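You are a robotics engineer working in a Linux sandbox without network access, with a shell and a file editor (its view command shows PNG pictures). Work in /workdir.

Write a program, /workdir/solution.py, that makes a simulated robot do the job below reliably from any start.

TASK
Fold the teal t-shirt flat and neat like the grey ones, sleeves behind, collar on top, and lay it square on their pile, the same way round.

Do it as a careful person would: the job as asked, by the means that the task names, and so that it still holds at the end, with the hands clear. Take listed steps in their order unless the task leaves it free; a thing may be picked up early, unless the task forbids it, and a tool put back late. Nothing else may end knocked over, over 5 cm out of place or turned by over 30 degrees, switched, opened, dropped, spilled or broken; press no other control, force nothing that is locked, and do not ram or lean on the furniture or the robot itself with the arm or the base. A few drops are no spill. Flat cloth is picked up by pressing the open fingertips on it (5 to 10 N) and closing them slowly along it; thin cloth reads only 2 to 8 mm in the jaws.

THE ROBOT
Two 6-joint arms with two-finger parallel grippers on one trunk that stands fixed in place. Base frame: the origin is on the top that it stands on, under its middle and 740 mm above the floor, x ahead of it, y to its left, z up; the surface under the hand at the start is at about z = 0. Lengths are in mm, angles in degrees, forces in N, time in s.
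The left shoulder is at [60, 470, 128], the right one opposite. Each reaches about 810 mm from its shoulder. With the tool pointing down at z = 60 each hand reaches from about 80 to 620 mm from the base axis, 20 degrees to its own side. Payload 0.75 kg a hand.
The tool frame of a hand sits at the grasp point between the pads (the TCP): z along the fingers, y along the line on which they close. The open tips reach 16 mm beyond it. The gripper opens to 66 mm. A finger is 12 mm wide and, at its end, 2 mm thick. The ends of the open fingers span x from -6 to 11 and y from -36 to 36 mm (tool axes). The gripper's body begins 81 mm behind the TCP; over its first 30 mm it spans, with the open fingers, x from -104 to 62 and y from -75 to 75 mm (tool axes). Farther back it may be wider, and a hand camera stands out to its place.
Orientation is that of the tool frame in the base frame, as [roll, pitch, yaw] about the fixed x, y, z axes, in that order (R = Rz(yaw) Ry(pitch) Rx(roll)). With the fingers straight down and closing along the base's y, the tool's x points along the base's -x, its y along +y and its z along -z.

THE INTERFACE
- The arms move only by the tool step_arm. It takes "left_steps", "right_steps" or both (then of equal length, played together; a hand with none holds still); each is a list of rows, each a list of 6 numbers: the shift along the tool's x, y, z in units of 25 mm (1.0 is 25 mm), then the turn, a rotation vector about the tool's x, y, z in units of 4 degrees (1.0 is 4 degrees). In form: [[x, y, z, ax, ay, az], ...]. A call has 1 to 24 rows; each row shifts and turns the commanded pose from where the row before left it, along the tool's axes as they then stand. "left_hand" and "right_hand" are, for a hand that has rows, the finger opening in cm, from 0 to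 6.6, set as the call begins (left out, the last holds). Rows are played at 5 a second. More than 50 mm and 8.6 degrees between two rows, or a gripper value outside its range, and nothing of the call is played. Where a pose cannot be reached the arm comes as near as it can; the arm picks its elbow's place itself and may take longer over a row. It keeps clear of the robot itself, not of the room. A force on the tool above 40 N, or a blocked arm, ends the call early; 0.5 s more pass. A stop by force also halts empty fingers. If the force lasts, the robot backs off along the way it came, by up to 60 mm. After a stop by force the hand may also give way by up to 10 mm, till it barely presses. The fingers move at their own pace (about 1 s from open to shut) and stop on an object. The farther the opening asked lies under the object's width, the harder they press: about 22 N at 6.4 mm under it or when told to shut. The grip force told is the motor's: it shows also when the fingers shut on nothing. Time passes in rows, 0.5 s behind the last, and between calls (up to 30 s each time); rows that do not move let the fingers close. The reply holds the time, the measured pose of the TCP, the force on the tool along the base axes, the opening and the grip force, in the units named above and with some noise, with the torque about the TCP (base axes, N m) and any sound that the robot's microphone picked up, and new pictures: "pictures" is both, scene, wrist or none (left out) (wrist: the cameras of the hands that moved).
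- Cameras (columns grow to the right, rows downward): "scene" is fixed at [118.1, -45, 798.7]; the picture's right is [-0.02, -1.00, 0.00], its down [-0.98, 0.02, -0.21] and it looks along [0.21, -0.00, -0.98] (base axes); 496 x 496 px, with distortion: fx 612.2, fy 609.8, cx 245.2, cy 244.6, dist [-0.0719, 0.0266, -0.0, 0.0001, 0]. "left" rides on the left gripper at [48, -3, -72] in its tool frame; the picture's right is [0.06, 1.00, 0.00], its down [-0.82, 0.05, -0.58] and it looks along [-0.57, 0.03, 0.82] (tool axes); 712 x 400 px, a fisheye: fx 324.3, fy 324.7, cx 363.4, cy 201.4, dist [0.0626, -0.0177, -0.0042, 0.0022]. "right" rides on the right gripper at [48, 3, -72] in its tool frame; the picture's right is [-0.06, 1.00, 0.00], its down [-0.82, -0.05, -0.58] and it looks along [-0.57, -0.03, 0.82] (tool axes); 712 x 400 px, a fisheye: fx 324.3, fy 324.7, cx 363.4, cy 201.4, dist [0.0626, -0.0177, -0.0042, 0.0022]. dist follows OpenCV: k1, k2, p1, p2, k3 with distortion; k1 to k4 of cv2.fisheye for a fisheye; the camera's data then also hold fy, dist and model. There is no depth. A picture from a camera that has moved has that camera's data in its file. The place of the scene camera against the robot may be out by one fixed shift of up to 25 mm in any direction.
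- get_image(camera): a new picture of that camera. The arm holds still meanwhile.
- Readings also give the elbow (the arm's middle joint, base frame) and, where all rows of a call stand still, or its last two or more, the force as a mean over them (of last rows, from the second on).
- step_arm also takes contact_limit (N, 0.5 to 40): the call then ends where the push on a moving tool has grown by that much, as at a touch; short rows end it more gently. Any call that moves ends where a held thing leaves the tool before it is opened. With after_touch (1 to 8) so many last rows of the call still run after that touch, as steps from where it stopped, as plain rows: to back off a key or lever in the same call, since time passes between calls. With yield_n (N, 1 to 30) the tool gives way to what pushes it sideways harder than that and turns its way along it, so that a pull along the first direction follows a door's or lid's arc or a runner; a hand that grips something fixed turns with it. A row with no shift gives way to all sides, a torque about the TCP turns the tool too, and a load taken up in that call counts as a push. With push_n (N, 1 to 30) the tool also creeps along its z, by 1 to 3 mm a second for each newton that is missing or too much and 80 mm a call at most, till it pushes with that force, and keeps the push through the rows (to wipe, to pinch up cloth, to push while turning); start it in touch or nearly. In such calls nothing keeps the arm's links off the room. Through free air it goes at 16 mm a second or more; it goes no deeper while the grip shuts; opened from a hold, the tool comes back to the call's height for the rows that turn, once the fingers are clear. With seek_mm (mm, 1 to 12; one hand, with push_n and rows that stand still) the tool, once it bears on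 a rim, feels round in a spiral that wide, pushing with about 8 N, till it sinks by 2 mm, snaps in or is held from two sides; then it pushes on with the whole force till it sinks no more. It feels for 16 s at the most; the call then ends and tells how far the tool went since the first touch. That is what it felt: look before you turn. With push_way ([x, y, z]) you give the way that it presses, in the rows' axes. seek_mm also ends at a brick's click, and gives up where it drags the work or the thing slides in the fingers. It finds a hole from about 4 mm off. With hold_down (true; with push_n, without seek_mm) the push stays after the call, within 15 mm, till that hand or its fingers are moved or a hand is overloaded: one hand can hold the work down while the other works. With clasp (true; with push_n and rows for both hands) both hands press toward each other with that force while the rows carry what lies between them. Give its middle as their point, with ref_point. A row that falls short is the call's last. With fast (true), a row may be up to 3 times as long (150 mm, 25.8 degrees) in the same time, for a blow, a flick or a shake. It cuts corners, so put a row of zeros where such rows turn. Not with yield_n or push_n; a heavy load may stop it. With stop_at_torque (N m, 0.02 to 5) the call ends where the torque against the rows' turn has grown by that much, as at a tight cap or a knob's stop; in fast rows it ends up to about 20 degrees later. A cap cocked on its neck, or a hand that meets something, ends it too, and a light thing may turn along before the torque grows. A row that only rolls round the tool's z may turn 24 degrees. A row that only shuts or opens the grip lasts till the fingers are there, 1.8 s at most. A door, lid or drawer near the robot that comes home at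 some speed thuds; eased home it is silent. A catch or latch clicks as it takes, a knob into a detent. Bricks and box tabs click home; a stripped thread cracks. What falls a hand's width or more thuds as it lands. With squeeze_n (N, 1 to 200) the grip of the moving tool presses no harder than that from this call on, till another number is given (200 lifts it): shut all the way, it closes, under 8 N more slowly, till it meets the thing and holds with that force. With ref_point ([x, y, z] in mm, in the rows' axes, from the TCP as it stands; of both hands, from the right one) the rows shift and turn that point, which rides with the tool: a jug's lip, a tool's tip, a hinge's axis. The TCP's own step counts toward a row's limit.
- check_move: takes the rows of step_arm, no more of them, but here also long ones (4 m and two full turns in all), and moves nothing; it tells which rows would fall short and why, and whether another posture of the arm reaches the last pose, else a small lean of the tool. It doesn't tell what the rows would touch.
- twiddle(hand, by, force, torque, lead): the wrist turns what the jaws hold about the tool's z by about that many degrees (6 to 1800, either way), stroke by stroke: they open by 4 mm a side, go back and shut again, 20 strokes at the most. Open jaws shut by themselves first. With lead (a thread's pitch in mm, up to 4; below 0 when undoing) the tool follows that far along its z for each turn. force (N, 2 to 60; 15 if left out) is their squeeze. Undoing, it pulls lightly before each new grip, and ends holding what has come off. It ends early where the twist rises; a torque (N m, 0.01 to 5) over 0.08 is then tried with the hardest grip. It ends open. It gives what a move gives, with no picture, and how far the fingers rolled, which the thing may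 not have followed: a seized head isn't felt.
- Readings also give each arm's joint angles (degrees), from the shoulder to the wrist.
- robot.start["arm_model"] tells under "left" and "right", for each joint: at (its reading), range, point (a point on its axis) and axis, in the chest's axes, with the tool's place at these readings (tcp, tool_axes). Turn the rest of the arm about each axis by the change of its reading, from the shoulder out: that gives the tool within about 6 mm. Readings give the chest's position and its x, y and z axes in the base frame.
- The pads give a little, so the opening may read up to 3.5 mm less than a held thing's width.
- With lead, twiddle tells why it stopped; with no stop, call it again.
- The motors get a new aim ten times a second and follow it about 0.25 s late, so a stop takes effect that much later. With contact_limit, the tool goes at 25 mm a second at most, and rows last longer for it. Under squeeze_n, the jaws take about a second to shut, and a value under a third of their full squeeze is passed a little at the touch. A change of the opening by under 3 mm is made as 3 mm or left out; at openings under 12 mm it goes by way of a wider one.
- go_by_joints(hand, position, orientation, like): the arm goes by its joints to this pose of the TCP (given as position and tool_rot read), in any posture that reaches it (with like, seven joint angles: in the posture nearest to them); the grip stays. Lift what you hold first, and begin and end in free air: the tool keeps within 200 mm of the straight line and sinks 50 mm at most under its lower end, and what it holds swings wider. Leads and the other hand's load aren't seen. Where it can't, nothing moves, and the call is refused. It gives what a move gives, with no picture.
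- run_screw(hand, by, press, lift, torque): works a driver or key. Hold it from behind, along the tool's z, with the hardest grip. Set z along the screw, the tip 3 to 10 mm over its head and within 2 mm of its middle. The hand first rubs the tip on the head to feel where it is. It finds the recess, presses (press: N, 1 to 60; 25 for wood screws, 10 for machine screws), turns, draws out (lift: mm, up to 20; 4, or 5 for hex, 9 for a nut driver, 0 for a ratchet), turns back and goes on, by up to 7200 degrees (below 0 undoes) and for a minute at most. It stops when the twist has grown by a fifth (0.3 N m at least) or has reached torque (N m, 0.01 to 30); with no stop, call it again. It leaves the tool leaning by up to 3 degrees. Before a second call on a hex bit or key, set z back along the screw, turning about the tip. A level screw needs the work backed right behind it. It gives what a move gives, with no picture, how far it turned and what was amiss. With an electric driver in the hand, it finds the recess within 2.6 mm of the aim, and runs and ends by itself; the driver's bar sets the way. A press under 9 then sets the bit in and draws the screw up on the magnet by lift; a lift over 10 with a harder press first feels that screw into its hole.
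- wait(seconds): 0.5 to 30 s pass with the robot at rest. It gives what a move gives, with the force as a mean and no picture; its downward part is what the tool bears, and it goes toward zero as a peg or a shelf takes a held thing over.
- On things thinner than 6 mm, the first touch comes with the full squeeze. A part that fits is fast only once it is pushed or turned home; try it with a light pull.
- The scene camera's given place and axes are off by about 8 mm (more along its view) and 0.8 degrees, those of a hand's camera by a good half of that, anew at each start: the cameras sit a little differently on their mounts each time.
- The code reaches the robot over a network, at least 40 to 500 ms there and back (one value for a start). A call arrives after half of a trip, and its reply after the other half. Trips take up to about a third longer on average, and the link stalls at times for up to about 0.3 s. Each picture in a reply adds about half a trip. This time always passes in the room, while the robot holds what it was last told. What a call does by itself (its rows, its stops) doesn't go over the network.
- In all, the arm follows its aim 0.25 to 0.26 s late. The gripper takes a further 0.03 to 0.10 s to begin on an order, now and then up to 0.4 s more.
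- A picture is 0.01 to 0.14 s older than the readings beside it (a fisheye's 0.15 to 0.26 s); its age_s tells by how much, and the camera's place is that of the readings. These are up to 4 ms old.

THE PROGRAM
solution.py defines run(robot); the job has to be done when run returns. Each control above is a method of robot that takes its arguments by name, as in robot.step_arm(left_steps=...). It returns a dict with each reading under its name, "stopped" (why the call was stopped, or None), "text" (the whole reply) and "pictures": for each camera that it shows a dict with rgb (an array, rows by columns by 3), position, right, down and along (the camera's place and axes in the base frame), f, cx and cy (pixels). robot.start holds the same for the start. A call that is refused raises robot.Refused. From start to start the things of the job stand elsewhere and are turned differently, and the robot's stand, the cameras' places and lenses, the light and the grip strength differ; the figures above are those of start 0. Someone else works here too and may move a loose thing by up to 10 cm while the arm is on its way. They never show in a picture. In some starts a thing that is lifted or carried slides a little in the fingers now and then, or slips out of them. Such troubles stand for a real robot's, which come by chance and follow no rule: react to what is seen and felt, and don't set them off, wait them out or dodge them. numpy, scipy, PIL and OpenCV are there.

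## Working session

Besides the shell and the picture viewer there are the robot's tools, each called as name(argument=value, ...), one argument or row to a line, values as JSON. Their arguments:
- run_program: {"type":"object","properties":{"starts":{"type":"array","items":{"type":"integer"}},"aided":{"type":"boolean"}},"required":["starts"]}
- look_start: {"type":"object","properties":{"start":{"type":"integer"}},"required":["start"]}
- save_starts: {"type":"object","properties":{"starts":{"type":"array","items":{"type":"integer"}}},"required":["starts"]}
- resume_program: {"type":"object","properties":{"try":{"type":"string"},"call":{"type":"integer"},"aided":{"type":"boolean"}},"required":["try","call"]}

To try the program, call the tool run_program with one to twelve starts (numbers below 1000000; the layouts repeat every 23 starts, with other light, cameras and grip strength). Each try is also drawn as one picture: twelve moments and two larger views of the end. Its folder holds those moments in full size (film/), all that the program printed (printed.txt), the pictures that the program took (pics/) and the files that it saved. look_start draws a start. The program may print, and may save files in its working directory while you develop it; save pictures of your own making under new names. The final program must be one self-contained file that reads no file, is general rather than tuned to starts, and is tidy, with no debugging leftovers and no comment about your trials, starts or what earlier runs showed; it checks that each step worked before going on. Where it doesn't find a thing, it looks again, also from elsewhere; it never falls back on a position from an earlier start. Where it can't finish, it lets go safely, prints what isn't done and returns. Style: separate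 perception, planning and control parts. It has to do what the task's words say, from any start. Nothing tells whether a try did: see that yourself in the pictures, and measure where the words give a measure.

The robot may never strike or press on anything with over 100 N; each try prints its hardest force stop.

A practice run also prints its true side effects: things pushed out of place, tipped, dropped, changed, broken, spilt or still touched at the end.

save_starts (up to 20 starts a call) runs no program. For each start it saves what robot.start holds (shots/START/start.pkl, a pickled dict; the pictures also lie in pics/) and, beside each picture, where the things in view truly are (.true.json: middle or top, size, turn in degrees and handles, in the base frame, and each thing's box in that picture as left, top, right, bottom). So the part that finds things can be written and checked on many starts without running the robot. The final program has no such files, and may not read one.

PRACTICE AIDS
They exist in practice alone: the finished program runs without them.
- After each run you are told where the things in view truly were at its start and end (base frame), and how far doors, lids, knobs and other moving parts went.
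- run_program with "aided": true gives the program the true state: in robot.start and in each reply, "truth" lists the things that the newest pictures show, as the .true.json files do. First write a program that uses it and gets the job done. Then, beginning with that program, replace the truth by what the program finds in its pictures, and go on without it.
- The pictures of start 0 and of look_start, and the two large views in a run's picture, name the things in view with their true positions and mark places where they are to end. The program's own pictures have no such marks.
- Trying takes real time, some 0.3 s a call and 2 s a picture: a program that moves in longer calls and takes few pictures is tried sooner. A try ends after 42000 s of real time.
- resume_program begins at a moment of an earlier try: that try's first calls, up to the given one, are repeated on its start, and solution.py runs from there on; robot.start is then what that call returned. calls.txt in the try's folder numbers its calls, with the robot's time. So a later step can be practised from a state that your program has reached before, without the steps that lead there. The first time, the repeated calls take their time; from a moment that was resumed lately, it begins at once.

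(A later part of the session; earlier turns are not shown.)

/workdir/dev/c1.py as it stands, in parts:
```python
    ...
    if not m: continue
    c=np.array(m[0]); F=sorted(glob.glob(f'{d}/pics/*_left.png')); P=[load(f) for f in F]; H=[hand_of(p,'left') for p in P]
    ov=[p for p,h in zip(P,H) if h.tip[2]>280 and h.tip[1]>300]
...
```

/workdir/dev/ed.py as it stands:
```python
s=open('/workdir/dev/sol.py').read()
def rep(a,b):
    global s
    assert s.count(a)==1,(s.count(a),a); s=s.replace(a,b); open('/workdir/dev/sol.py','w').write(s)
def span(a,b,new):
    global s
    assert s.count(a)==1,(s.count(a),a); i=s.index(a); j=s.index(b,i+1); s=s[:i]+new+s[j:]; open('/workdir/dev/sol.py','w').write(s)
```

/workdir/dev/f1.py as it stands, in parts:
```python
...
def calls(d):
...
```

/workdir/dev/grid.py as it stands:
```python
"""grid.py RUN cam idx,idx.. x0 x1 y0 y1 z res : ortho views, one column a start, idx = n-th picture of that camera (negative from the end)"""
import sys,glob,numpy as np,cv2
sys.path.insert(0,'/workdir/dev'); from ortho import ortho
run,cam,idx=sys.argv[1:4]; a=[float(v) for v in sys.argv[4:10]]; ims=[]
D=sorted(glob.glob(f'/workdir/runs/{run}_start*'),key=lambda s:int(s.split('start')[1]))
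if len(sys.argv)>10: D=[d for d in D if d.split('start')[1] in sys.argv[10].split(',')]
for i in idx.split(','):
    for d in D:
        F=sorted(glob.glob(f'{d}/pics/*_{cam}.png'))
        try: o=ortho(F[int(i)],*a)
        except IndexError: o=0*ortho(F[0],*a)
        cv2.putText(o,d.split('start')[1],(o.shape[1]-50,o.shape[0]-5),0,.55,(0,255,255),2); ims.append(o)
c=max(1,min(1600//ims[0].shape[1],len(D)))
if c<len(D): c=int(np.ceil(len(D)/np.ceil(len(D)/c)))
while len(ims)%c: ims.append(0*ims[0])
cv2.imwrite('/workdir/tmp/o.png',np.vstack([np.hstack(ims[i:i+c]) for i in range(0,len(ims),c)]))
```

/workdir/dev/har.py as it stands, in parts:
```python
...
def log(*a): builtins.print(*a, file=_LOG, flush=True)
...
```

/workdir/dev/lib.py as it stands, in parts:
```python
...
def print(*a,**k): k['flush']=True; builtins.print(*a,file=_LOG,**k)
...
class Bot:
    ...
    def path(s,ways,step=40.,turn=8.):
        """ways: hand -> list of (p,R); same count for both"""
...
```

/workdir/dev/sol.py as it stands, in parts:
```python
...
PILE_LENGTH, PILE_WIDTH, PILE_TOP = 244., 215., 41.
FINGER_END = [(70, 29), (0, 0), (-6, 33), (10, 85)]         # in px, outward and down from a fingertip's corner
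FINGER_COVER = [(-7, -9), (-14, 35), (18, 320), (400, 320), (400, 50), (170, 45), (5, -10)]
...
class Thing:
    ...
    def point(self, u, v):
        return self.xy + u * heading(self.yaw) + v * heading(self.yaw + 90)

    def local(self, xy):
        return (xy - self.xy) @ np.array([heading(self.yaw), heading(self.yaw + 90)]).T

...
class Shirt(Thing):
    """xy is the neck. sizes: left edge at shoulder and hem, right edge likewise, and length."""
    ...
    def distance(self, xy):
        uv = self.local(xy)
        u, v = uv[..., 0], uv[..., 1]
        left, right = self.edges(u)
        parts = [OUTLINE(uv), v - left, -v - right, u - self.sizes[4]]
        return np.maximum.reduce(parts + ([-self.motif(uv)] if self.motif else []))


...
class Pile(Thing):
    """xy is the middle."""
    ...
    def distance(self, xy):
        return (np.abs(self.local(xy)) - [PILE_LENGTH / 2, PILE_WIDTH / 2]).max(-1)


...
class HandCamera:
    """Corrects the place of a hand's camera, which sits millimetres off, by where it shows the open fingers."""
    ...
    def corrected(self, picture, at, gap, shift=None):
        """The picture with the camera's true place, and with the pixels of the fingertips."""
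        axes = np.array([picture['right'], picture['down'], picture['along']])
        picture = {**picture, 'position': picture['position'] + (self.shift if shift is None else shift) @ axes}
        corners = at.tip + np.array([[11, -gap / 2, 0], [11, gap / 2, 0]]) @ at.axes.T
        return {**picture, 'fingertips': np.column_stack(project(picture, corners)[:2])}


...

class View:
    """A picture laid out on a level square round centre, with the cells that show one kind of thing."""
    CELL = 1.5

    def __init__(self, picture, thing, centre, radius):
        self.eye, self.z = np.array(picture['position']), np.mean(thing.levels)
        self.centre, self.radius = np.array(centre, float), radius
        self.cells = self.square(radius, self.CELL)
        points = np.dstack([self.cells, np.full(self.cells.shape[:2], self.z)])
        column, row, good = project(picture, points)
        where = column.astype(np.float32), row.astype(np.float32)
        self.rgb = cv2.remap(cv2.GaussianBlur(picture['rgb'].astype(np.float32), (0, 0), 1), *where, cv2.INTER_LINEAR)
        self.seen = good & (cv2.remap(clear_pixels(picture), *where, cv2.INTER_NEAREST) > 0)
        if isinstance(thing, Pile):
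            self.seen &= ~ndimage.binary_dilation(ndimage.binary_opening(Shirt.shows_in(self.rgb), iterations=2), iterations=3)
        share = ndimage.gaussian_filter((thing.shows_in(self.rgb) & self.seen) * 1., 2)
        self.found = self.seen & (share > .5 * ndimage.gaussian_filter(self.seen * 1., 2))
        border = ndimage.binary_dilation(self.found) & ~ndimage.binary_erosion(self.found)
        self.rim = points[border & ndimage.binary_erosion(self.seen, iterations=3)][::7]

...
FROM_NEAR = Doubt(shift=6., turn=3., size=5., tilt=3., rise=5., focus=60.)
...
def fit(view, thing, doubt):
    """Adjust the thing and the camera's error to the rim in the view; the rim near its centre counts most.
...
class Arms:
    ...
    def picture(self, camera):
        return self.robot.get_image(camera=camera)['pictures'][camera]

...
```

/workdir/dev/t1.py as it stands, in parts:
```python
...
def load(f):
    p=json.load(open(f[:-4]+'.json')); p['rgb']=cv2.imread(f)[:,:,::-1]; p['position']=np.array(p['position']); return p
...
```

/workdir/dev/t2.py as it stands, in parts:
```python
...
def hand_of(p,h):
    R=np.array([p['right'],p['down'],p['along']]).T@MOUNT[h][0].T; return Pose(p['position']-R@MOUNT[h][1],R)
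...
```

```bash
cd /workdir && grep -il "nudg" dev/*.py runs/*/solution.py | head; ls runs | awk -F_ '{print $1}' | uniq -c | awk '{printf "%s:%s ", $2,$1}'; echo; for f in e25 e26 e27; do echo "== $f"; head -c 1800 dev/$f.py; done
```

```text
004:1 005:1 006:1 007:1 008:1 009:1 010:1 011:1 012:1 013:1 014:1 015:1 016:1 017:1 018:1 019:1 020:1 021:1 022:1 023:1 024:1 025:1 026:1 027:1 028:1 029:4 030:12 031:8 032:1 033:1 034:1 035:1 036:1 037:1 038:12 039:1 040:1 041:1 042:1 043:12 044:12 045:12 046:12 047:12 048:12 
== e25
BODY=np.array([[62,75,-81],[62,-75,-81],[-40,75,-81],[-40,-75,-81],[-104,25,-81],[-104,-25,-81],[-130,25,-120],[-130,-25,-120],[0,75,-111],[0,-75,-111]])
def polegap(h,p,R):
    B=p+BODY@R.T; d=(np.hypot(B[:,0],B[:,1])-np.where(B[:,2]<70,55,25)).min()
    w=(p-200*R[:,2])[:2]; S=SH[h][:2]; t=np.linspace(0,1,30)[:,None]
    return min(d,np.linalg.norm(np.vstack([S+(w-S)*t,w+((p-90*R[:,2])[:2]-w)*t]),axis=1).min()-65)
def posture(h,xy,a0):
    o=[]
    for tw in range(-35,36,5):
        for p in range(-40,41,2):
            P,R=T([*xy,4],tool(a0+tw,p))
            o.append((tw*tw*1.5+p*p+300*max(0,np.linalg.norm(P-200*R[:,2]-SH[h])-587)+40*max(0,45-polegap(h,P,R)),tw,p))
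    return min(o)[1:]
def ln(c,ang,z,D,pl=0,pr=0,lean=0,kr=1,tl=0,tr=0):
    d=e2(ang)*D/2; c=A(*c)
    return T([*(c+d),z],tool(ang-180+tl,-pl,-lean)),T([*(c-d),z],tool(ang+tr,pr,lean*kr))
def c1(b,t,vl,X=160,Y=-100):
    n,a,l,L,yaw=shirt_frame(t)
    ps=n+a*32+l*106; ph=n+a*(L-22)+l*vl
    D=np.linalg.norm(ph-ps); ang=az(ph-ps); c=(ps+ph)/2
    tl,pl=posture('left',ph,ang-180); pl=-pl; tr,pr=posture('right',ps,ang); print('posture',tl,pl,tr,pr)
    P=lambda c,an,z,lean=0,p=pl,q=0,k=.6:ln(c,an,z,D,p,q,lean,.4,tl*k,tr*k)
    L_,R_=P(c,ang,130,q=pr,k=1)
    b.go('pre',left=[T([400,230,200],tool(-90)),L_],right=[T([250,-100,200],tool(0)),R_])
    b.pinch({'left':(ph,L_[1]),'right':(ps,R_[1])})
    D-=3
    seq(b,'lift',[P(c-l*15,ang,55,q=pr,k=1)],step=30)
    seq(b,'lift',[P((max(345,c[0]+15),c[1]-60),ang+20,220,q=pr*.5),P((360,Y),60,390,-15,0),P((450,Y),90,405,-35,-10),P((X+375,Y),90,405,-40,-10)],step=45,hold=1)
    seq(b,'lay',[P((X+325,Y),90,335,-40,-10),P((X+185,Y),90,180,-30),P((X+75,Y),90,72,-22,0),P((X+15,Y),90,20,-18,0),P((X,Y),90,12,-18,0)],step=28)
    b.still(HANDS,1,'open',left_hand=2.6,right_== e26
WAYS=dict(
 a=(372,[(-140,125,-35),(-125,98,-35),(-70,88,-30),(-15,62,-25),(25,14,-20)]),
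 b=(372,[(-130,110,-35),(-120,80,-35),(-50,72,-30),(10,50,-25),(45,14,-20)]),
 c=(400,[(-150,95,-40),(-140,68,-40),(-85,60,-35),(-40,40,-30),(-10,14,-25)]),
 d=(345,[(-130,150,-25),(-120,122,-25),(-55,110,-25),(15,70,-20),(65,14,-15)]))
def run(robot):
    b=Bot(robot); u,way=WAYS[variant('a')]; vl,vr=96,76
    t=b.truth(b.call('get_image',None,camera='scene')) or {'neck':[255,-335,0],'own_corners':[[255,140,0],[255,140,0]]}
    n=A(*t['neck'][:2]); yaw=az(np.mean(t['own_corners'][:2],0)[:2]-n)-np.degrees(np.arctan2(vl-vr,483))
    v=[106+(w-106)*(u-32)/429-17 for w in (vl,vr)]
    P=lambda a,z,lean=0:crossv(n,yaw,u+a,z,v,lean)
    L_,R_=P(0,80)
    b.go('pre',left=L_,right=R_,step=48)
    b.pinch({'left':(xy(L_),L_[1]),'right':(xy(R_),R_[1])},zt=9)
    seq(b,'lift',[P(-20,45)],step=30)
    for w in way: seq(b,'lay',[P(*w)],step=22,pictures='wrist')
    b.still(HANDS,1,'open',left_hand=2.6,right_hand=2.6)
    e=way[-1][0]; c=n+e2(yaw)*(u+e-50)
    seq(b,'up',[P(e+20,70,-10),(look('left',[*c,10],260,-50,30),look('right',[c[0]+70,c[1],10],220,150,50))],step=48,left_hand=6.6,right_hand=6.6,hold=1,pictures='both')
== e27
WAYS=dict(
 a=(372,[(-150,125,-35),(-135,98,-35),(-80,88,-30),(-25,62,-25),(12,14,-20)]),
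 c=(400,[(-150,95,-40),(-140,68,-40),(-85,60,-35),(-40,40,-30),(-4,14,-25)]),
 e=(385,[(-155,110,-38),(-142,83,-38),(-87,74,-33),(-37,51,-28),(2,14,-22)]))
def tuck(b,n,yaw,v,u,way):
    P=lambda a,z,lean=0:crossv(n,yaw,u+a,z,v,lean)
    L_,R_=P(0,80)
    b.go('pre',left=L_,right=R_,step=48)
    b.pinch({'left':(xy(L_),L_[1]),'right':(xy(R_),R_[1])},zt=9)
    seq(b,'lift',[P(-20,45)],step=30)
    seq(b,'lay',[P(*way[0])],step=22,hold=1)
    seq(b,'lay',[P(*w) for w in way[1:]],step=18)
    b.still(HANDS,1,'open',left_hand=2.6,right_hand=2.6)
    return seq(b,'up',[P(way[-1][0]+20,70,-10),(PK['left'],PK['right'])],step=48,pictures='scene')
def half(b,n,yaw,v,side,u,ut):
    x=ut-u; R=x+6
    P=lambda a,z,lean=0:crossv(n,yaw,u+a,z,v,lean,0,side*np.clip(a/(2*x-60),0,1))
    L_,R_=P(0,80)
    b.go('pre',left=L_,right=R_,step=48)
    b.pinch({'left':(xy(L_),L_[1]),'right':(xy(R_),R_[1])},zt=9)
    seq(b,'lift',[P(4,45)],step=30)
    W=[P(x-R*e2(t)[0],10+min(R,140)*e2(t)[1],np.interp(t,[40,130],[0,-22])) for t in (40,65,90,115,140,158,170)]
    seq(b,'lay',W[:3],step=26,pictures='wrist'); seq(b,'lay',W[3:],step=24)
    b.still(['right'],1,'open',right_hand=2.6)
    p,Q=b.cmd['right']; c=n+e2(yaw)*(u+2*x-120)
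    r=b.go('up',right=[(p+A(0,-10,60),Q),look('right',[c[0]+60,c[1]-20,10],260,125,42)],step=48,right_hand=6.6,hold=1,pictures='both'); b.truth(r)
def carry(b,yaw,pile,z=70,hd=-1):
    g0=b.tip('left')[:2]; g1=A(*pile[:2])+A(112,88); nrm=e2(az(g1-g0)+90)
    P=min((trail([g0,(g0+g1)/2+w*nrm,g1],yaw,off=41) for w in range(-80,81,4)),key=lambda P:abs(P[-1,2]-hd)); n=len(P); print(P[::4].round())
    Z=np.interp(np.arange(n),[0,5,n-8,n-1],[35,z,z,62])
    way=[T([p[0],p[1],zz],tool(p[2]
```

```bash
cd /workdir && python3 dev/grid.py 048 scene 1,2,3 80 560 -420 200 5 1.6 152,156,159,160
```

```text
(no output)
```

View /workdir/tmp/o.png

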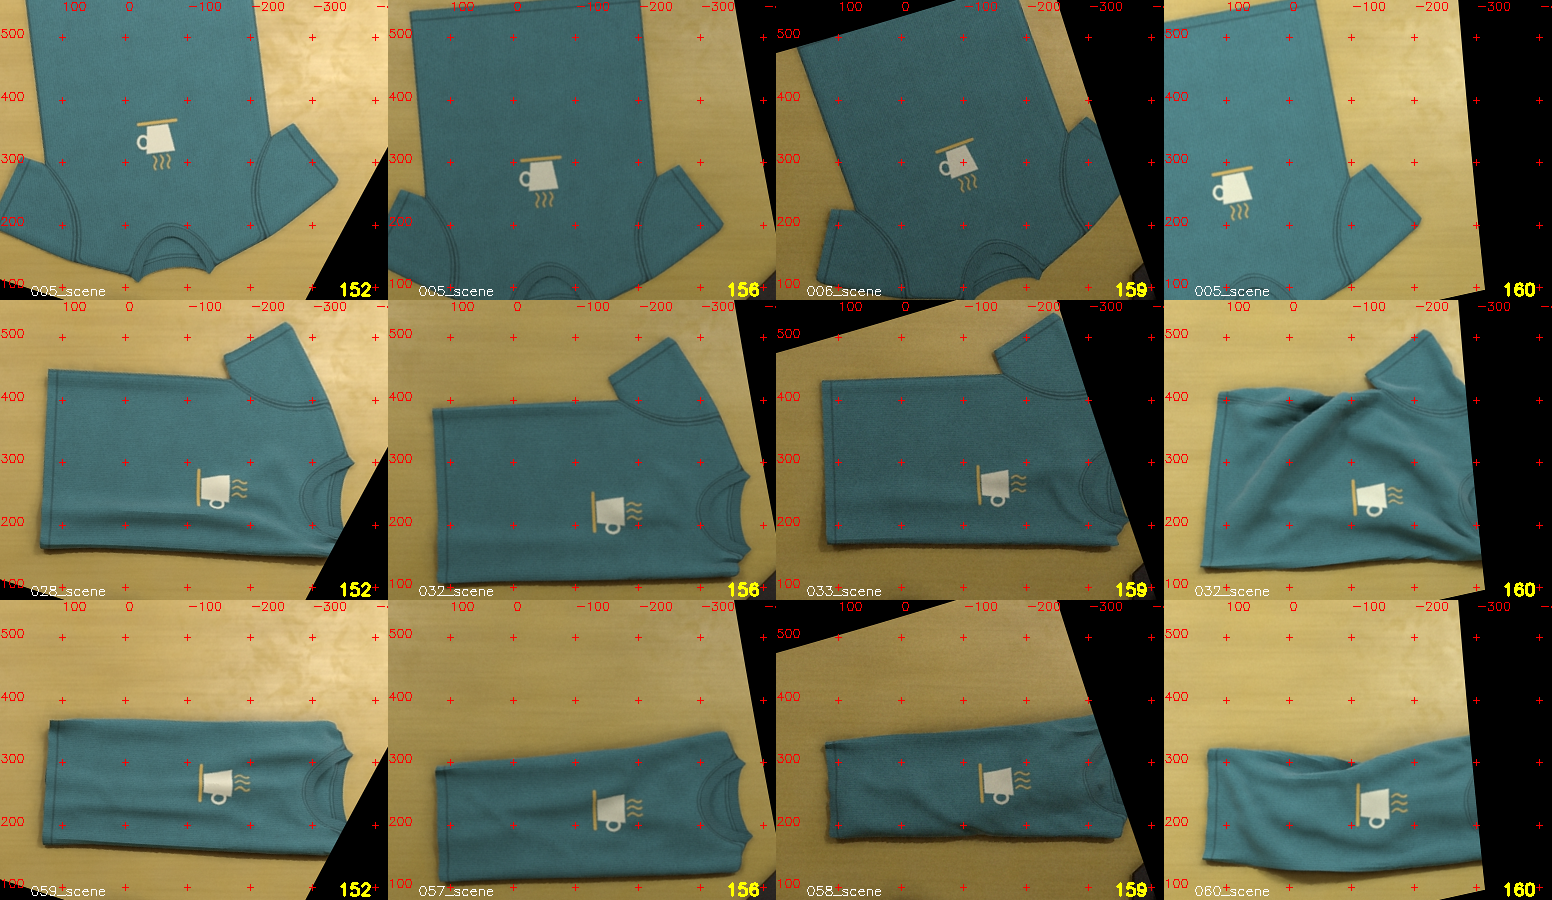

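```bash
cd /workdir && for s in 048_start160 046_start137; do grep -v "FIT\|GREY" runs/$s/log.txt | sed -n '/pinch\/stroke/,/table_pictures\/picture/p' | head -14 | cut -c1-330 | sed "s/'corners'.*'neck'/'neck'/"; echo; done; python3 dev/f1.py 048; ls runs/048_start160/film
```

```text
[18] pinch/stroke 6 t=32.2 rt=394 | l [523 211   1] F=[-1  1 10] gap=3.9 gf=3.7 sl=0.2 M=0.06 | r [ 87 131   6] F=[-1 -7  9] gap=4.1 gf=4.0 sl=0.1 M=0.01
    TRUTH {'centre': [295, 85, 3], 'neck': [74, 63, 2]}
[19] make/take_hold 3 t=33.5 rt=442 | l [511 193  34] F=[ 1  0 -2] gap=1.8 gf=33.0 sl=-1.8 M=-0.05 | r [ 97 105  36] F=[ 2  9 -1] gap=3.9 gf=3.6 sl=-1.7 M=-0.11
    TRUTH {'centre': [292, 79, 5], 'neck': [76, 60, 2]}
[20] make/carry 23 t=39.0 rt=591 | l [532 103 405] F=[0 0 1] gap=1.8 gf=33.2 sl=47.2 M=0.09 | r [ 540 -320  405] F=[-2  0 -2] gap=3.9 gf=3.5 sl=-34.9 M=-0.14
    TRUTH {'centre': [565, -145, 266], 'neck': [559, -339, 335]}
[21] make/carry 22 t=44.1 rt=736 | l [158 109  18] F=[ 0 -1  2] gap=1.8 gf=33.8 sl=18.0 M=-0.02 | r [ 168 -326   20] F=[1 0 2] gap=2.8 gf=32.7 sl=-7.2 M=0.03
    TRUTH {'centre': [301, -137, 9], 'neck': [250, -342, 6]}
[22] fold/let_go 1 t=45.5 rt=769 | l [157 109  17] F=[ 0 -1  0] gap=25.8 gf=0.2 sl=17.7 M=-0.06 | r [ 168 -326   19] F=[ 1 -1  1] gap=25.8 gf=0.0 sl=-7.2 M=0.02
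    TRUTH {'centre': [302, -137, 8], 'neck': [251, -343, 2]}
[23] fold 2 t=46.8 rt=775 | l [147 114  56] F=[ 0  1 -3] gap=25.8 gf=0.0 sl=9.8 M=-0.02 | r [ 154 -330   63] F=[ 1 -1 -2] gap=25.8 gf=0.0 sl=-4.1 M=0.03
[24] survey/table_pictures 9 t=49.4 rt=778 | l [256 400 202] F=[ 0  0 -3] gap=25.8 gf=0.1 sl=-0.6 M=-0.07 | r [ 226 -471  303] F=[-2  1 -3] gap=25.8 gf=0.1 sl=0.2 M=0.10
[25] table_pictures/picture get_image t=None rt=779
[41] pinch/stroke 6 t=78.5 rt=1067 | l [326  89   0] F=[ 0  2 14] gap=3.5 gf=13.4 sl=0.3 M=0.07 | r [ 353 -304    3] F=[1 0 2] gap=3.7 gf=7.8 sl=-0.3 M=0.07

[13] pinch/stroke 6 t=29.2 rt=222 | l [520 212   1] F=[ 1  1 13] gap=6.2 gf=3.6 sl=0.1 M=0.09 | r [ 82 142   8] F=[-1 -6  6] gap=4.6 gf=2.8 sl=-0.2 M=0.06
    TRUTH {'centre': [293, 85, 3], 'neck': [74, 63, 2]}
[14] take_hold/carry 3 t=31.2 rt=259 | l [511 188  45] F=[ 3 -2  0] gap=1.9 gf=23.5 sl=-1.2 M=0.09 | r [ 93 114  37] F=[ 2  9 -1] gap=3.2 gf=23.3 sl=-2.0 M=-0.15
    TRUTH {'centre': [292, 78, 5], 'neck': [74, 62, 2]}
[15] make/carry 22 t=36.5 rt=344 | l [531 104 402] F=[-4  3 -2] gap=1.9 gf=23.2 sl=46.8 M=0.17 | r [ 542 -321  411] F=[0 0 2] gap=3.2 gf=22.6 sl=-35.1 M=-0.15
    TRUTH {'centre': [560, -145, 266], 'neck': [556, -339, 340]}
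[16] make/carry 22 t=41.8 rt=449 | l [158 107  20] F=[ 1 -1  2] gap=1.9 gf=23.4 sl=17.7 M=-0.01 | r [ 168 -326   21] F=[2 2 0] gap=3.2 gf=23.1 sl=-7.0 M=0.06
    TRUTH {'centre': [304, -134, 9], 'neck': [254, -333, 2]}
[17] fold_sides_and_hem/let_go 1 t=43.0 rt=460 | l [158 108  19] F=[0 1 1] gap=25.9 gf=0.1 sl=17.7 M=-0.02 | r [ 167 -327   20] F=[1 2 1] gap=26.2 gf=0.0 sl=-7.2 M=0.01
    TRUTH {'centre': [305, -134, 8], 'neck': [256, -334, 2]}
[18] fold_sides_and_hem 2 t=44.3 rt=461 | l [146 112  56] F=[ 0  0 -2] gap=25.9 gf=0.0 sl=10.1 M=-0.05 | r [ 155 -329   64] F=[-1  0 -3] gap=26.2 gf=0.0 sl=-4.1 M=0.05
[19] survey/table_pictures 9 t=46.9 rt=463 | l [255 398 203] F=[ 0  0 -2] gap=25.9 gf=0.1 sl=-0.6 M=-0.07 | r [ 228 -470  305] F=[-1  0 -3] gap=26.2 gf=0.1 sl=0.2 M=0.09
[20] table_pictures/picture get_image t=None rt=465
[31] pinch/stroke 6 t=73.1 rt=654 | l [317  99   0] F=[-1  2 11] gap=3.5 gf=5.9 sl=0.1 M=-0.00 | r [ 361 -304    2] F=[1 0 9] gap=4.3 gf=4.9 sl=-0.3 M=-0.01

142   34  102  107   18  -15   4.7   2.8   95  178   91  141  -56  103
148   28  103  114   20  -13   4.2   3.9   96  174   83  119  -40  103
149   33  101  100   19  -13   3.9   3.7   93  175   92  144  -53  105
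150   34  102   88   19  -11   3.2   3.2   86  172   -2  -12  -62  101
151   32  103  104   21  -17   4.4   3.7   95  176   84  142  -59  101
152   34  100   95   20  -15   4.6   3.9   90  175   73  135  -62   96
153   31  105  106   23  -14   4.1   3.7   92  167   88  121  -34  104
154   33  103  103   20  -16   5.0   3.0   89  168   81  136  -55   99
155   34  103   91   18  -12   4.2   3.6   88  173   78  139  -60  101
156   34  107  117   22  -15   4.8   4.2   97  169   79  129  -49  105
159   29  103   97   18  -16   5.7   2.9   80  170   80  133  -52  100
160   30  103   83   18  -10   4.1   3.9   74  178   82  149  -66  101
       u vfit vtru dneck dslv gap gap hangN hangS laidN laidS slv edge
[ 33. 103. 101.  20. -14.   4.   4.  90. 174.  76. 123. -54. 102.]
[ 2.2  1.6  9.7  1.6  2.2  0.6  0.4  6.5  3.6 24.  41.6  9.   2.5]
[-0.16  0.57  0.51  0.23  0.12 -0.26  0.22  0.42 -0.07  0.22  0.03  0.55
  1.  ]
00_0s.png
01_17s.png
02_32s.png
03_49s.png
04_56s.png
05_79s.png
06_90s.png
07_103s.png
08_118s.png
09_141s.png
10_160s.png
11_183s.png
```

View /workdir/runs/048_start160/film.png

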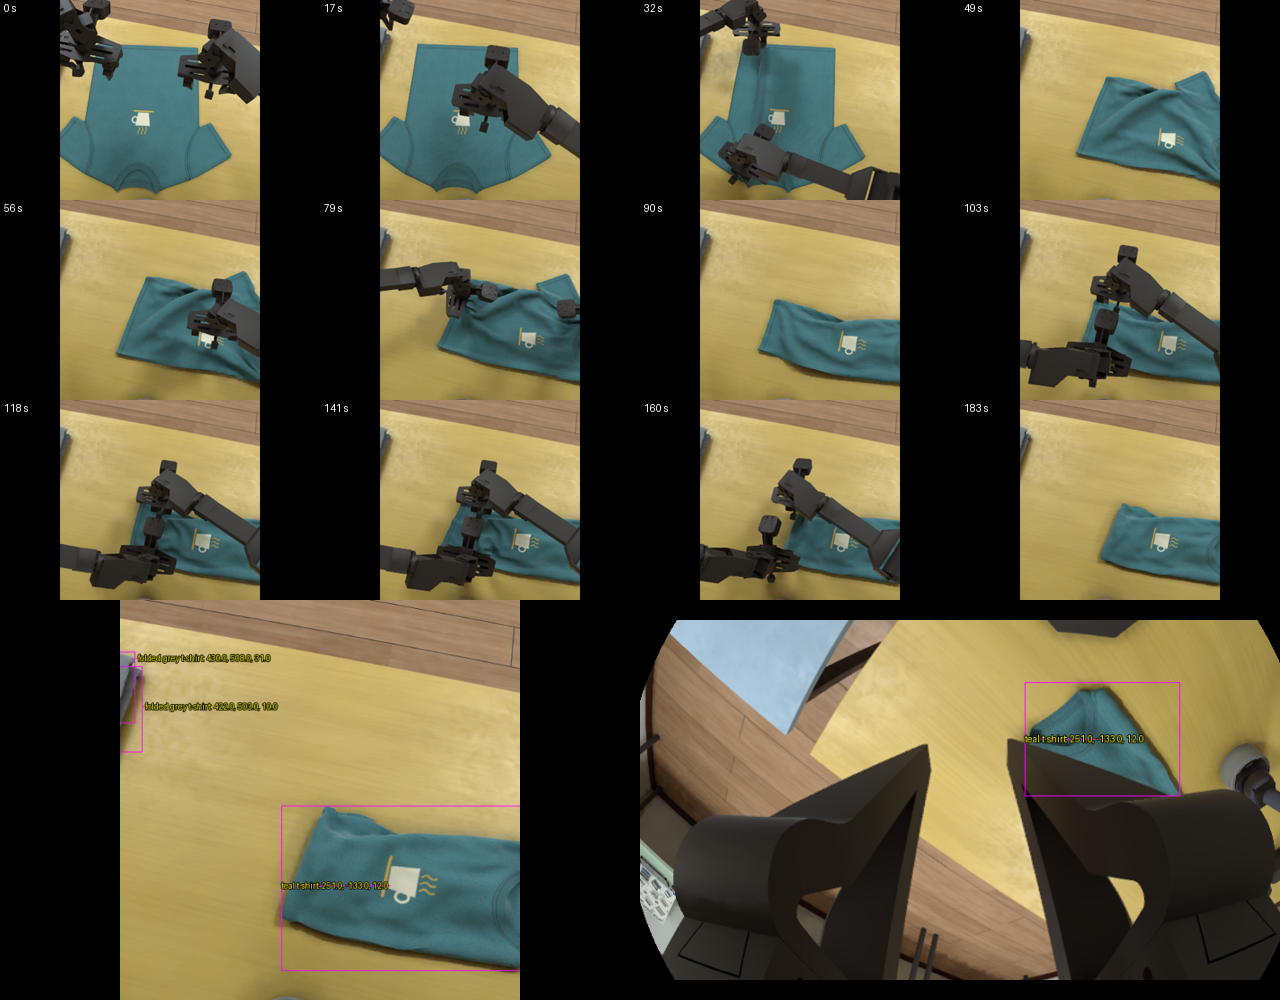

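```bash
cd /workdir && cat > dev/g1.py <<'EOF'
import sys,glob,re,numpy as np
sys.path.insert(0,'/workdir/dev'); from f1 import calls,loc
br=lambda v:np.degrees(np.arctan2(v[1],v[0]))
low=[];R=[]
for d in sorted(sum((glob.glob(f'/workdir/runs/{r}_start*') for r in sys.argv[1:]),[])):
    C=calls(d)
    for i,c in enumerate(C):
        if 'carry' in c['name'] or (c['name']=='make/take_hold' and c.get('lg',99)<12):
            for h,g in re.findall(r'\| ([lr]) .*?gf=(\S+)',c['line']):
                if float(g)<12: low.append(f"{d[-3:]}:{i+1}{h}{g}")
    k=[i for i,c in enumerate(C) if c['name']=='tow/carry']
    if not k: continue
    G=[(np.array(eval(a)[:2]),float(b)) for a,b in re.findall(r'GREY (\[.*\]) (\S+)',open(d+'/log.txt').read().split('PATTING')[0]) if eval(a)[2]>20]
    s=next(c for c in C[k[0]-1::-1] if 'l' in c); t0=C[k[0]-1]['truth']; e=next(c for c in C if c['name']=='tow/let_go' and 'l' in c); t1=next(c for c in C if c['name'].startswith('inspect'))['truth']
    f=lambda t,tip:(br(tip[:2]-t['centre'][:2]),np.linalg.norm(tip[:2]-t['centre'][:2]),br(tip[:2]-t['neck'][:2]),br(np.subtract(t['centre'],t['neck'])))
    row=[G[0][0][1],*s['l'][:2],*f(t0,s['l']),*f(t1,e['l']),*(G[-1][0]-G[0][0]),*loc(t1['centre'],G[-1][0],G[-1][1]-90),loc(t1['neck'],G[-1][0],G[-1][1]-90)[1],*loc(e['l'],G[-1][0],G[-1][1]-90),C[k[-1]]['l'][2],C[k[-1]]['lg'],next(c for c in C[k[0]::-1] if c['name']=='pinch/stroke' and 'l' in c)['l'][2]]
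    R.append(row); print(d[-12:-9],d[-3:],' '.join('%4.0f'%v for v in row))
print('         pY   sx   sy  bC0  dC0  bN0  hd0  bC1  dC1  bN1  hd1  drx  dry   cu   cv   nv   tu   tv    z  gap  zp'); R=np.array(R)
for n,v in(('mean',R.mean(0)),('sd',R.std(0)),('r nv',100*np.corrcoef(R.T)[15]),('r drag',100*np.corrcoef(R.T)[11])): print('%7s'%n,' '.join('%4.0f'%x for x in v))
print(' '.join(low))
EOF
python3 dev/g1.py 046 047 048
```

```text
046 126  408  193  246  148  115  127  104   49  135   31    8    0    0   32  -16  -29  122   86   72    3    9
046 127  358  193  235  142  105  114   90   44  127   21   -6    1    1   16  -11    3  109   75   72    6    6
046 128  408  177  228  141  116  120  100   39  143   21   -3    8    7    1   -5    1  112   85   72    2   11
046 129  358  202  220  135  102  109   86   43  125   20   -6    0    0   22    7   21  115   91   64    6    6
046 130  408  185  224  137  101  115   97   42  128   22   -1    6    5   11    3    5  106   89   74    4    6
046 131  458  188  225  145  122  122   99   50  142   30    4    0    0   19  -17  -24  112   90   73    2   12
046 132  458  179  234  135  103  115   99   35  116   15   -5    1    0    6   10   22  103   74   65    5    7
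046 133  408  187  217  137   98  111   89   46  119   23   -2    0    0   22   -3    2  105   81   67    7   10
046 134  508  184  226  140  106  118  102   46  139   27    7    1    0   13   -6  -21  111   92   74    6    6
046 135  408  176  226  140  118  116   93   44  134   23   -2    0    0   12  -18  -12  110   73   76    3    9
046 136  408  173  224  142  110  119   97   49  130   27    1    0    0   19   -9   -9  107   87   70    5    4
046 137  508  207  229  134  105  116  100   43  145   26    4   10    8    1  -15  -23  107   84   73    2   11
047 138  408  197  223  131  107  109   91   36  123   14   -9    8    6    6   10   29  106   82   66    6    7
047 139  408  170  231  141  109  120  102   40  127   19   -4    0    0    7    2   13  105   82   64    5    4
047 140  408  191  214  136   93  113   95   41  123   19   -4    1    0    5   10   20  100   88   65    4   11
047 141  408  167  221  140  109  119  101   43  129   23   -0    0    0    7   -5   -2  102   81   65    7    6
047 142  408  167  214  144  128  124  105   48  147   30    9    1    0   11  -21  -38  112   86   68    6    9
047 143  358  190  213  138  115  115   93   43  133   23   -2    0    0    4    1    7  103   90   67    7    4
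047 144  408  192  229  138  113  116   95   45  132   25    2    0    0   21   -3   -5  116   89   64    5    5
047 145  408  189  232  140  108  116   98   37  136   15   -7   15   11    6    3   15  112   89   63    5    1
047 146  408  177  221  142  105  115   92   39  124   17   -6    0    0   12    9   23  111   85   58    6    7
047 147  458  198  224  136  104  115   98   42  134   21   -1    6    4    3   -3    2  104   84   62    6    4
047 157  508  183  235  137  105  112   91   47  132   24   -0    1    0    9   -4   -1  100   91   61    6    3
047 158  408  191  223  139  121  112   86   42  135   17  -12    0    0    8   -6   22  109   83   63    3    3
048 142  408  191  235  136  117  115   96   43  133   24    3    2    1   11   -5  -10  109   84   81    5    9
048 148  408  205  231  138  118  117   97   46  136   29   10    9    9   16   -8  -29  111   90   83    6    2
048 149  408  172  219  143  109  118   97   47  129   25    2    0    0   18   -9  -12  107   84   84    4    2
048 150  358  177  221  141  112  117   94   45  124   22   -2    0    0   11   -1    5  101   85   83    6    5
048 151  408  187  223  134  100  113   95   43  121   21   -0   14   11   17    4    3  104   88   80    4    6
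048 152  358  215  218  134  111  110   87   36  130   16   -8   17   12    6   14   23  107   97   77    6    5
048 153  408  180  217  137  109  115   95   41  130   20   -3    7    6    1    8   14  100   93   83    5    6
048 154  458  194  221  138  113  114   93   46  132   25    1    1    0    9   -2   -2  103   90   78    7    6
048 156  408  158  211  139  112  116   93   46  129   23   -4    1    0   17   -1    9  109   90   82    5    9
048 159  408  155  220  141   94  118  102   42  113   23    4    1    0   15   10    5   99   84   81    6    6
         pY   sx   sy  bC0  dC0  bN0  hd0  bC1  dC1  bN1  hd1  drx  dry   cu   cv   nv   tu   tv    z  gap  zp
   mean  415  185  224  139  109  116   96   43  131   22   -1    3    2   12   -2    1  107   86   71    5    6
     sd   39   13    7    3    8    4    5    4    8    4    5    5    4    7    9   17    5    5    8    1    3
   r nv  -35    6  -27  -51  -47  -68  -59  -75  -63  -93  -91   16   12  -36   85  100  -38   -2  -33   25  -21
 r drag   -2   47    5  -48  -11  -28   -5  -50   14  -33  -15  100   99  -37   31   16   -1   33   18   -9  -15
126:16r5.6 126:36l10.1 126:36r6.7 126:37l10.4 126:37r5.9 126:140r4.2 126:141r3.9 126:142r3.7 127:16l6.2 127:17l5.8 127:18l5.5 127:36l9.6 127:37l9.4 127:127l11.4 127:128l11.9 127:131l10.7 127:133l11.3 128:14r6.1 128:15r6.3 128:16r6.3 129:14l7.9 129:15l7.6 129:16l7.6 129:16r11.7 129:32l4.1 129:32r9.5 129:33l4.4 129:33r9.7 130:16l7.5 130:17l6.3 130:18l6.3 130:36r4.4 130:37r4.0 130:137l6.1 130:138l4.5 131:16l4.7 131:17l4.1 131:18l3.6 131:36l3.0 131:88l5.8 131:89l5.8 131:90l5.6 132:16l4.4 132:17l4.1 132:18l4.2 132:36l8.2 132:37l8.1 132:82l8.6 133:36r4.4 133:37r3.8 133:76r7.7 133:77r8.2 133:78r7.1 134:16l3.8 134:17l4.2 134:18l3.8 134:51r4.5 134:52r4.4 134:91r3.8 134:92r3.0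 134:93r3.5 134:142l7.6 134:143l6.6 134:146l5.7 134:147l5.6 134:149l5.1 135:16r11.7 135:17r10.8 135:18r11.0 135:36l3.4 135:36r7.8 135:37r7.3 136:88r8.4 136:89r7.8 136:90r8.4 137:32l4.1 137:32r4.4 137:33l4.1 137:33r4.2 137:82l5.0 137:82r6.1 137:83l4.3 137:83r6.1 137:84l4.6 137:84r5.6 138:36r11.7 138:58l11.0 138:58r8.9 138:59l10.4 138:59r8.6 138:60l10.6 138:60r7.9 138:86r7.3 138:87r5.8 139:16l5.3 139:16r3.5 139:17l6.1 139:17r3.5 139:18l5.7 139:18r3.4 139:36l4.1 139:36r6.2 139:37l4.6 139:37r6.4 139:85l8.7 139:85r10.9 139:86l7.8 139:86r10.3 140:14l3.3 140:14r3.3 140:15l3.0 140:16l3.5 140:32l4.2 140:32r10.7 140:33l3.4 140:33r10.0 140:49l6.1 140:50l5.8 140:51l8.0 141:36l3.6 141:37l3.6 141:85l5.3 141:86l5.0 141:89l3.2 141:91l4.1 142:16l11.8 142:17l11.4 142:18l11.8 142:88l11.6 142:89l11.3 142:92l10.2 142:94l9.9 143:14r8.8 143:15r8.3 143:16r8.4 143:79l5.5 143:80l5.3 143:83l4.5 143:85l4.9 144:16r3.8 144:17r3.4 144:36l4.3 144:36r7.4 144:37l3.9 144:37r7.6 145:16l5.6 145:16r7.3 145:17l5.3 145:17r7.1 145:18l5.3 145:18r7.1 145:39r3.7 145:40r3.8 146:14r3.5 146:32r11.7 146:33r11.9 146:77l10.2 146:78l10.1 146:81l9.5 146:83l9.7 147:16l4.6 147:17l5.6 147:18l5.2 147:36l3.4 147:36r8.1 147:37l3.2 147:37r7.1 147:55l6.6 147:55r8.9 147:56l6.5 147:56r7.6 147:57l6.7 147:57r8.4 147:83l6.2 147:84l6.0 147:87l3.6 147:89l3.9 157:14r1.7 157:89l10.0 157:90l10.3 157:91l11.1 157:122r5.8 157:123r5.6 158:16l4.9 158:16r10.6 158:17l3.5 158:17r10.7 158:18l3.7 158:18r10.4 158:34l6.2 158:34r7.4 158:35l6.4 158:35r7.1 142:19l11.3 142:20l11.0 142:21l10.4 142:39l7.9 142:39r5.1 142:40l8.1 142:40r5.0 142:58l6.3 142:59l5.4 142:60l6.2 142:88l9.0 142:89l8.6 148:17r5.6 148:18r5.0 148:19r4.5 148:38l5.0 148:39l4.6 149:19l2.8 149:19r6.4 149:20r6.0 149:21r6.5 149:39l6.5 149:39r6.6 149:40l6.2 149:40r7.0 149:58l11.1 149:58r6.0 149:59l10.2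 149:59r5.9 149:60l10.3 149:60r5.7 150:18l5.4 150:19l5.4 150:20l5.3 150:21l5.6 150:37l6.2 150:37r8.6 150:38l6.8 150:38r8.8 150:54l11.1 150:82l6.1 150:83l5.3 150:87l4.5 151:17l8.9 151:17r4.3 151:18l8.1 151:18r4.4 151:19l8.6 151:19r3.7 151:35l9.2 151:35r5.0 151:36l8.7 151:36r4.5 151:52l11.0 151:52r6.7 151:53l10.5 151:53r6.4 151:54l11.2 151:54r7.6 152:17l4.9 152:17r4.6 152:18l3.8 152:18r4.2 152:19l4.9 152:19r4.6 152:43l4.4 152:44l5.0 152:100l5.4 152:100r4.6 152:101l6.0 152:101r4.8 152:105l5.4 153:19r9.7 153:20r9.3 153:21r10.0 153:39l4.9 153:39r9.1 153:40l5.3 153:40r8.6 153:58l5.6 153:58r10.2 153:59l5.4 153:59r10.4 153:60l6.2 153:60r10.0 154:35l9.1 154:35r6.3 154:36l8.7 154:36r5.9 154:52l11.1 154:78l5.0 154:79l4.8 154:83l4.9 155:19r5.5 155:20r5.4 155:21r5.2 155:37l5.0 155:38l4.8 155:54l7.6 155:54r7.5 155:55r7.0 155:56r7.8 156:19l4.0 156:19r5.6 156:20l3.2 156:20r5.5 156:21r5.9 156:39l3.9 156:40l3.7 156:40r11.8 159:19l6.7 159:20l7.0 159:21l7.2 159:39r11.4 159:40r10.6 159:118l11.7 159:123l10.5 159:124l10.8 160:19r3.6 160:20r3.5 160:42r7.1 160:43r7.8 160:80l10.5 160:81l10.8 160:82l10.3
```

```bash
cd /workdir && PYTHONPATH=dev python3 - <<'EOF'
from ed import *
rep("""class View:
""",'''def balanced(rgb):
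    """The smoothed picture without its colour cast, which shows on the table's wood."""
    rgb = cv2.GaussianBlur(rgb.astype(np.float32), (0, 0), 1)
    red, green, blue = np.moveaxis(rgb, -1, 0)
    wood = (green ** 2 > 1.3 * red * blue) & (blue < .7 * green) & (green > 60) & (red < 245)
    if wood.sum() < 500:
        return rgb
    return rgb * np.float32(WOOD / np.median(rgb[wood] / green[wood, None], axis=0))


class View:
''')
rep("cv2.remap(cv2.GaussianBlur(picture['rgb'].astype(np.float32), (0, 0), 1), *where","cv2.remap(balanced(picture['rgb']), *where")
rep("FINGER_END = [","WOOD = np.array([1.19, 1., .555])       # the table's colour in white light\nFINGER_END = [")
EOF
cat > dev/g2.py <<'EOF'
import sys,glob,re,numpy as np,cv2,pickle
sys.path.insert(0,'/workdir/dev'); from sol import *; from t1 import load; from t2 import hand_of; from f1 import calls,loc
I=[];R=[]
for d in sorted(sum((glob.glob(f'/workdir/runs/{r}_start*') for r in sys.argv[1:]),[])):
    C=calls(d); k=[i for i,c in enumerate(C) if c['name']=='tow/carry']
    if not k: continue
    j=next(i for i in range(k[0],len(C)) if 'picture' in C[i]['name']); tip=C[j-1]['l']
    F=sorted(glob.glob(f'{d}/pics/*_left.png')); P=[load(f) for f in F]; H=[hand_of(p,'left') for p in P]; cam=HandCamera(P[0],H[0],66)
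    n=np.argmin([np.linalg.norm(h.tip-tip) for h in H]); p=cam.corrected(P[n],H[n],C[j-1]['lg'])
    f=C[j]['fits'][0]; pile=fit(View(p,Pile(f[0],f[1]),tip[:2],150),Pile(f[0],f[1]),FROM_NEAR).thing
    j0=max(i for i in range(j) if C[i]['name']=='find_pile/look')+1; f0=C[j0]['fits'][0]
    G=[(np.array(eval(a)[:2]),float(b)-90) for a,b in re.findall(r'GREY (\[.*\]) (\S+)',open(d+'/log.txt').read().split('PATTING')[0]) if eval(a)[2]>20]
    t1=next(c for c in C if c['name'].startswith('inspect'))['truth']; Q=sorted([loc(c,*G[-1]) for c in t1['corners']],key=lambda p:p[0]); near=sorted(q[1] for q in Q[:2]); far=sorted(q[1] for q in Q[2:])
    sh=Shirt(np.zeros(2),0,(0,)*5,(55.,)); v=View(p,sh,pile.point(-40,70),170); uv=pile.local(v.cells)-pile.local(tip[:2]); m=[]
    lab,_=ndimage.label(v.found); big=lab==np.bincount(lab[lab>0]).argmax()
    for a,b in((-250,-150),(-150,-100),(-100,-60)):
        w=big&(uv[...,0]>a)&(uv[...,0]<b); m.append(uv[...,1][w].max() if w.any() else np.nan)
    e=next(c for c in C if c['name']=='tow/let_go' and 'l' in c)['l']
    row=[*m,*pile.local(tip[:2]),*pile.local(e[:2]),pile.yaw-G[-1][1],f0[1]-1,near[1],near[0],np.mean(near),np.mean(far),loc(t1['neck'],*G[-1])[1]]; R.append(row); print(d[-12:-9],d[-3:],' '.join('%5.0f'%x for x in row))
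    im=np.clip(v.rgb[:,:,::-1]*np.where(v.seen,1.25,.6)[...,None],0,255).astype(np.uint8); ins=pile.distance(v.cells)<0
    im[big&~ndimage.binary_erosion(big)]=255; im[ins&~ndimage.binary_erosion(ins,border_value=1)]=(0,0,255); im=im[::-1,::-1].copy(); cv2.putText(im,f'{d[-3:]} {near[1]:.0f}',(120,20),0,.6,(0,255,255),2); I.append(im)
R=np.array(R); print('          m0    m1    m2    tu    tv    eu    ev  dyaw dyaw0    nl    nr    nc    fc  neck')
for n,v in(('mean',R.mean(0)),('sd',R.std(0)),('r nl',100*np.corrcoef(R.T)[9]),('r nc',100*np.corrcoef(R.T)[11])): print('%7s'%n,' '.join('%5.0f'%x for x in v))
while len(I)%7: I.append(0*I[0])
cv2.imwrite('/workdir/tmp/o.png',np.vstack([np.hstack(I[i:i+7]) for i in range(0,len(I),7)])); pickle.dump(R,open('/workdir/tmp/g2.pkl','wb'))
EOF
python3 dev/g2.py 047 048
```

```text
047 138    29    30    24    64    68   112    95    -4     1   128   -87    20     2    29
047 139    29    30    26    69    76   110    99    -5     0   126   -95    16    -7    13
047 140    26    25    16    72    80   109   102    -6    -0   120   -89    16     3    20
047 141    24    23    17    79    73   109    97    -5    -2   115  -100     8     3    -2
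047 142    21    20    17    81    78   116   100    -3    -3   104  -166   -31   -10   -38
047 143     5     5     7    70    84   111   104    -3     4   104  -111    -4     0     7
047 144     9    14    15    78    74   118   100    -6    -2   106  -115    -5     3    -5
047 145    27    26    19    63    69   118    95    -0     6   126  -103    11     7    15
047 146    29    32    29    87    73   115    96    -6    -2   121   -98    12    10    23
047 147    38    37    30    73    72   111    99    -3    -4   117  -106     5    -5     2
047 157    32    31    27    77    74   108    98    -4    -4   111  -123    -6     9    -1
047 158    15    16    12    75    86   115   105    -4     1   120  -101    10   -16    22
048 142    12    14    16    81    79   115   102    -4    -4   102  -113    -6    -2   -10
048 148     1    10    13    77    71   114   104    -4    -2    82  -130   -24     0   -29
048 149    10    12    13    79    74   111   100    -3    -2   102  -117    -8    -4   -12
048 150     8    12    13    76    81   108   102    -5     1    90   -98    -4    -2     5
048 151    11    12    11    59    66   110    98    -3     3   102   -95     4     6     3
048 152    36    37    34    65    72   113   104    -4    -4   138   -91    24     6    23
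048 153    16    17    14    67    72   110    99    -2     3   120   -92    14     8    14
048 154     8    11    10    80    80   110   107    -6    -3   106  -106    -0     2    -2
048 156    38    39    29    85    73   116   102    -4    -5   119  -117     1    -4     9
048 159    15    16    14    77    80   108    99    -2    -2   104  -104     0     8     5
          m0    m1    m2    tu    tv    eu    ev  dyaw dyaw0    nl    nr    nc    fc  neck
   mean    20    21    18    74    75   112   100    -4    -1   112  -107     2     1     4
     sd    11    10     8     7     5     3     3     1     3    13    17    13     6    16
   r nl    78    74    65   -34   -20    12   -29     1     7   100    50    83    10    75
   r nc    51    49    41   -50   -17   -19   -23   -12    28    83    90   100    27    93
```

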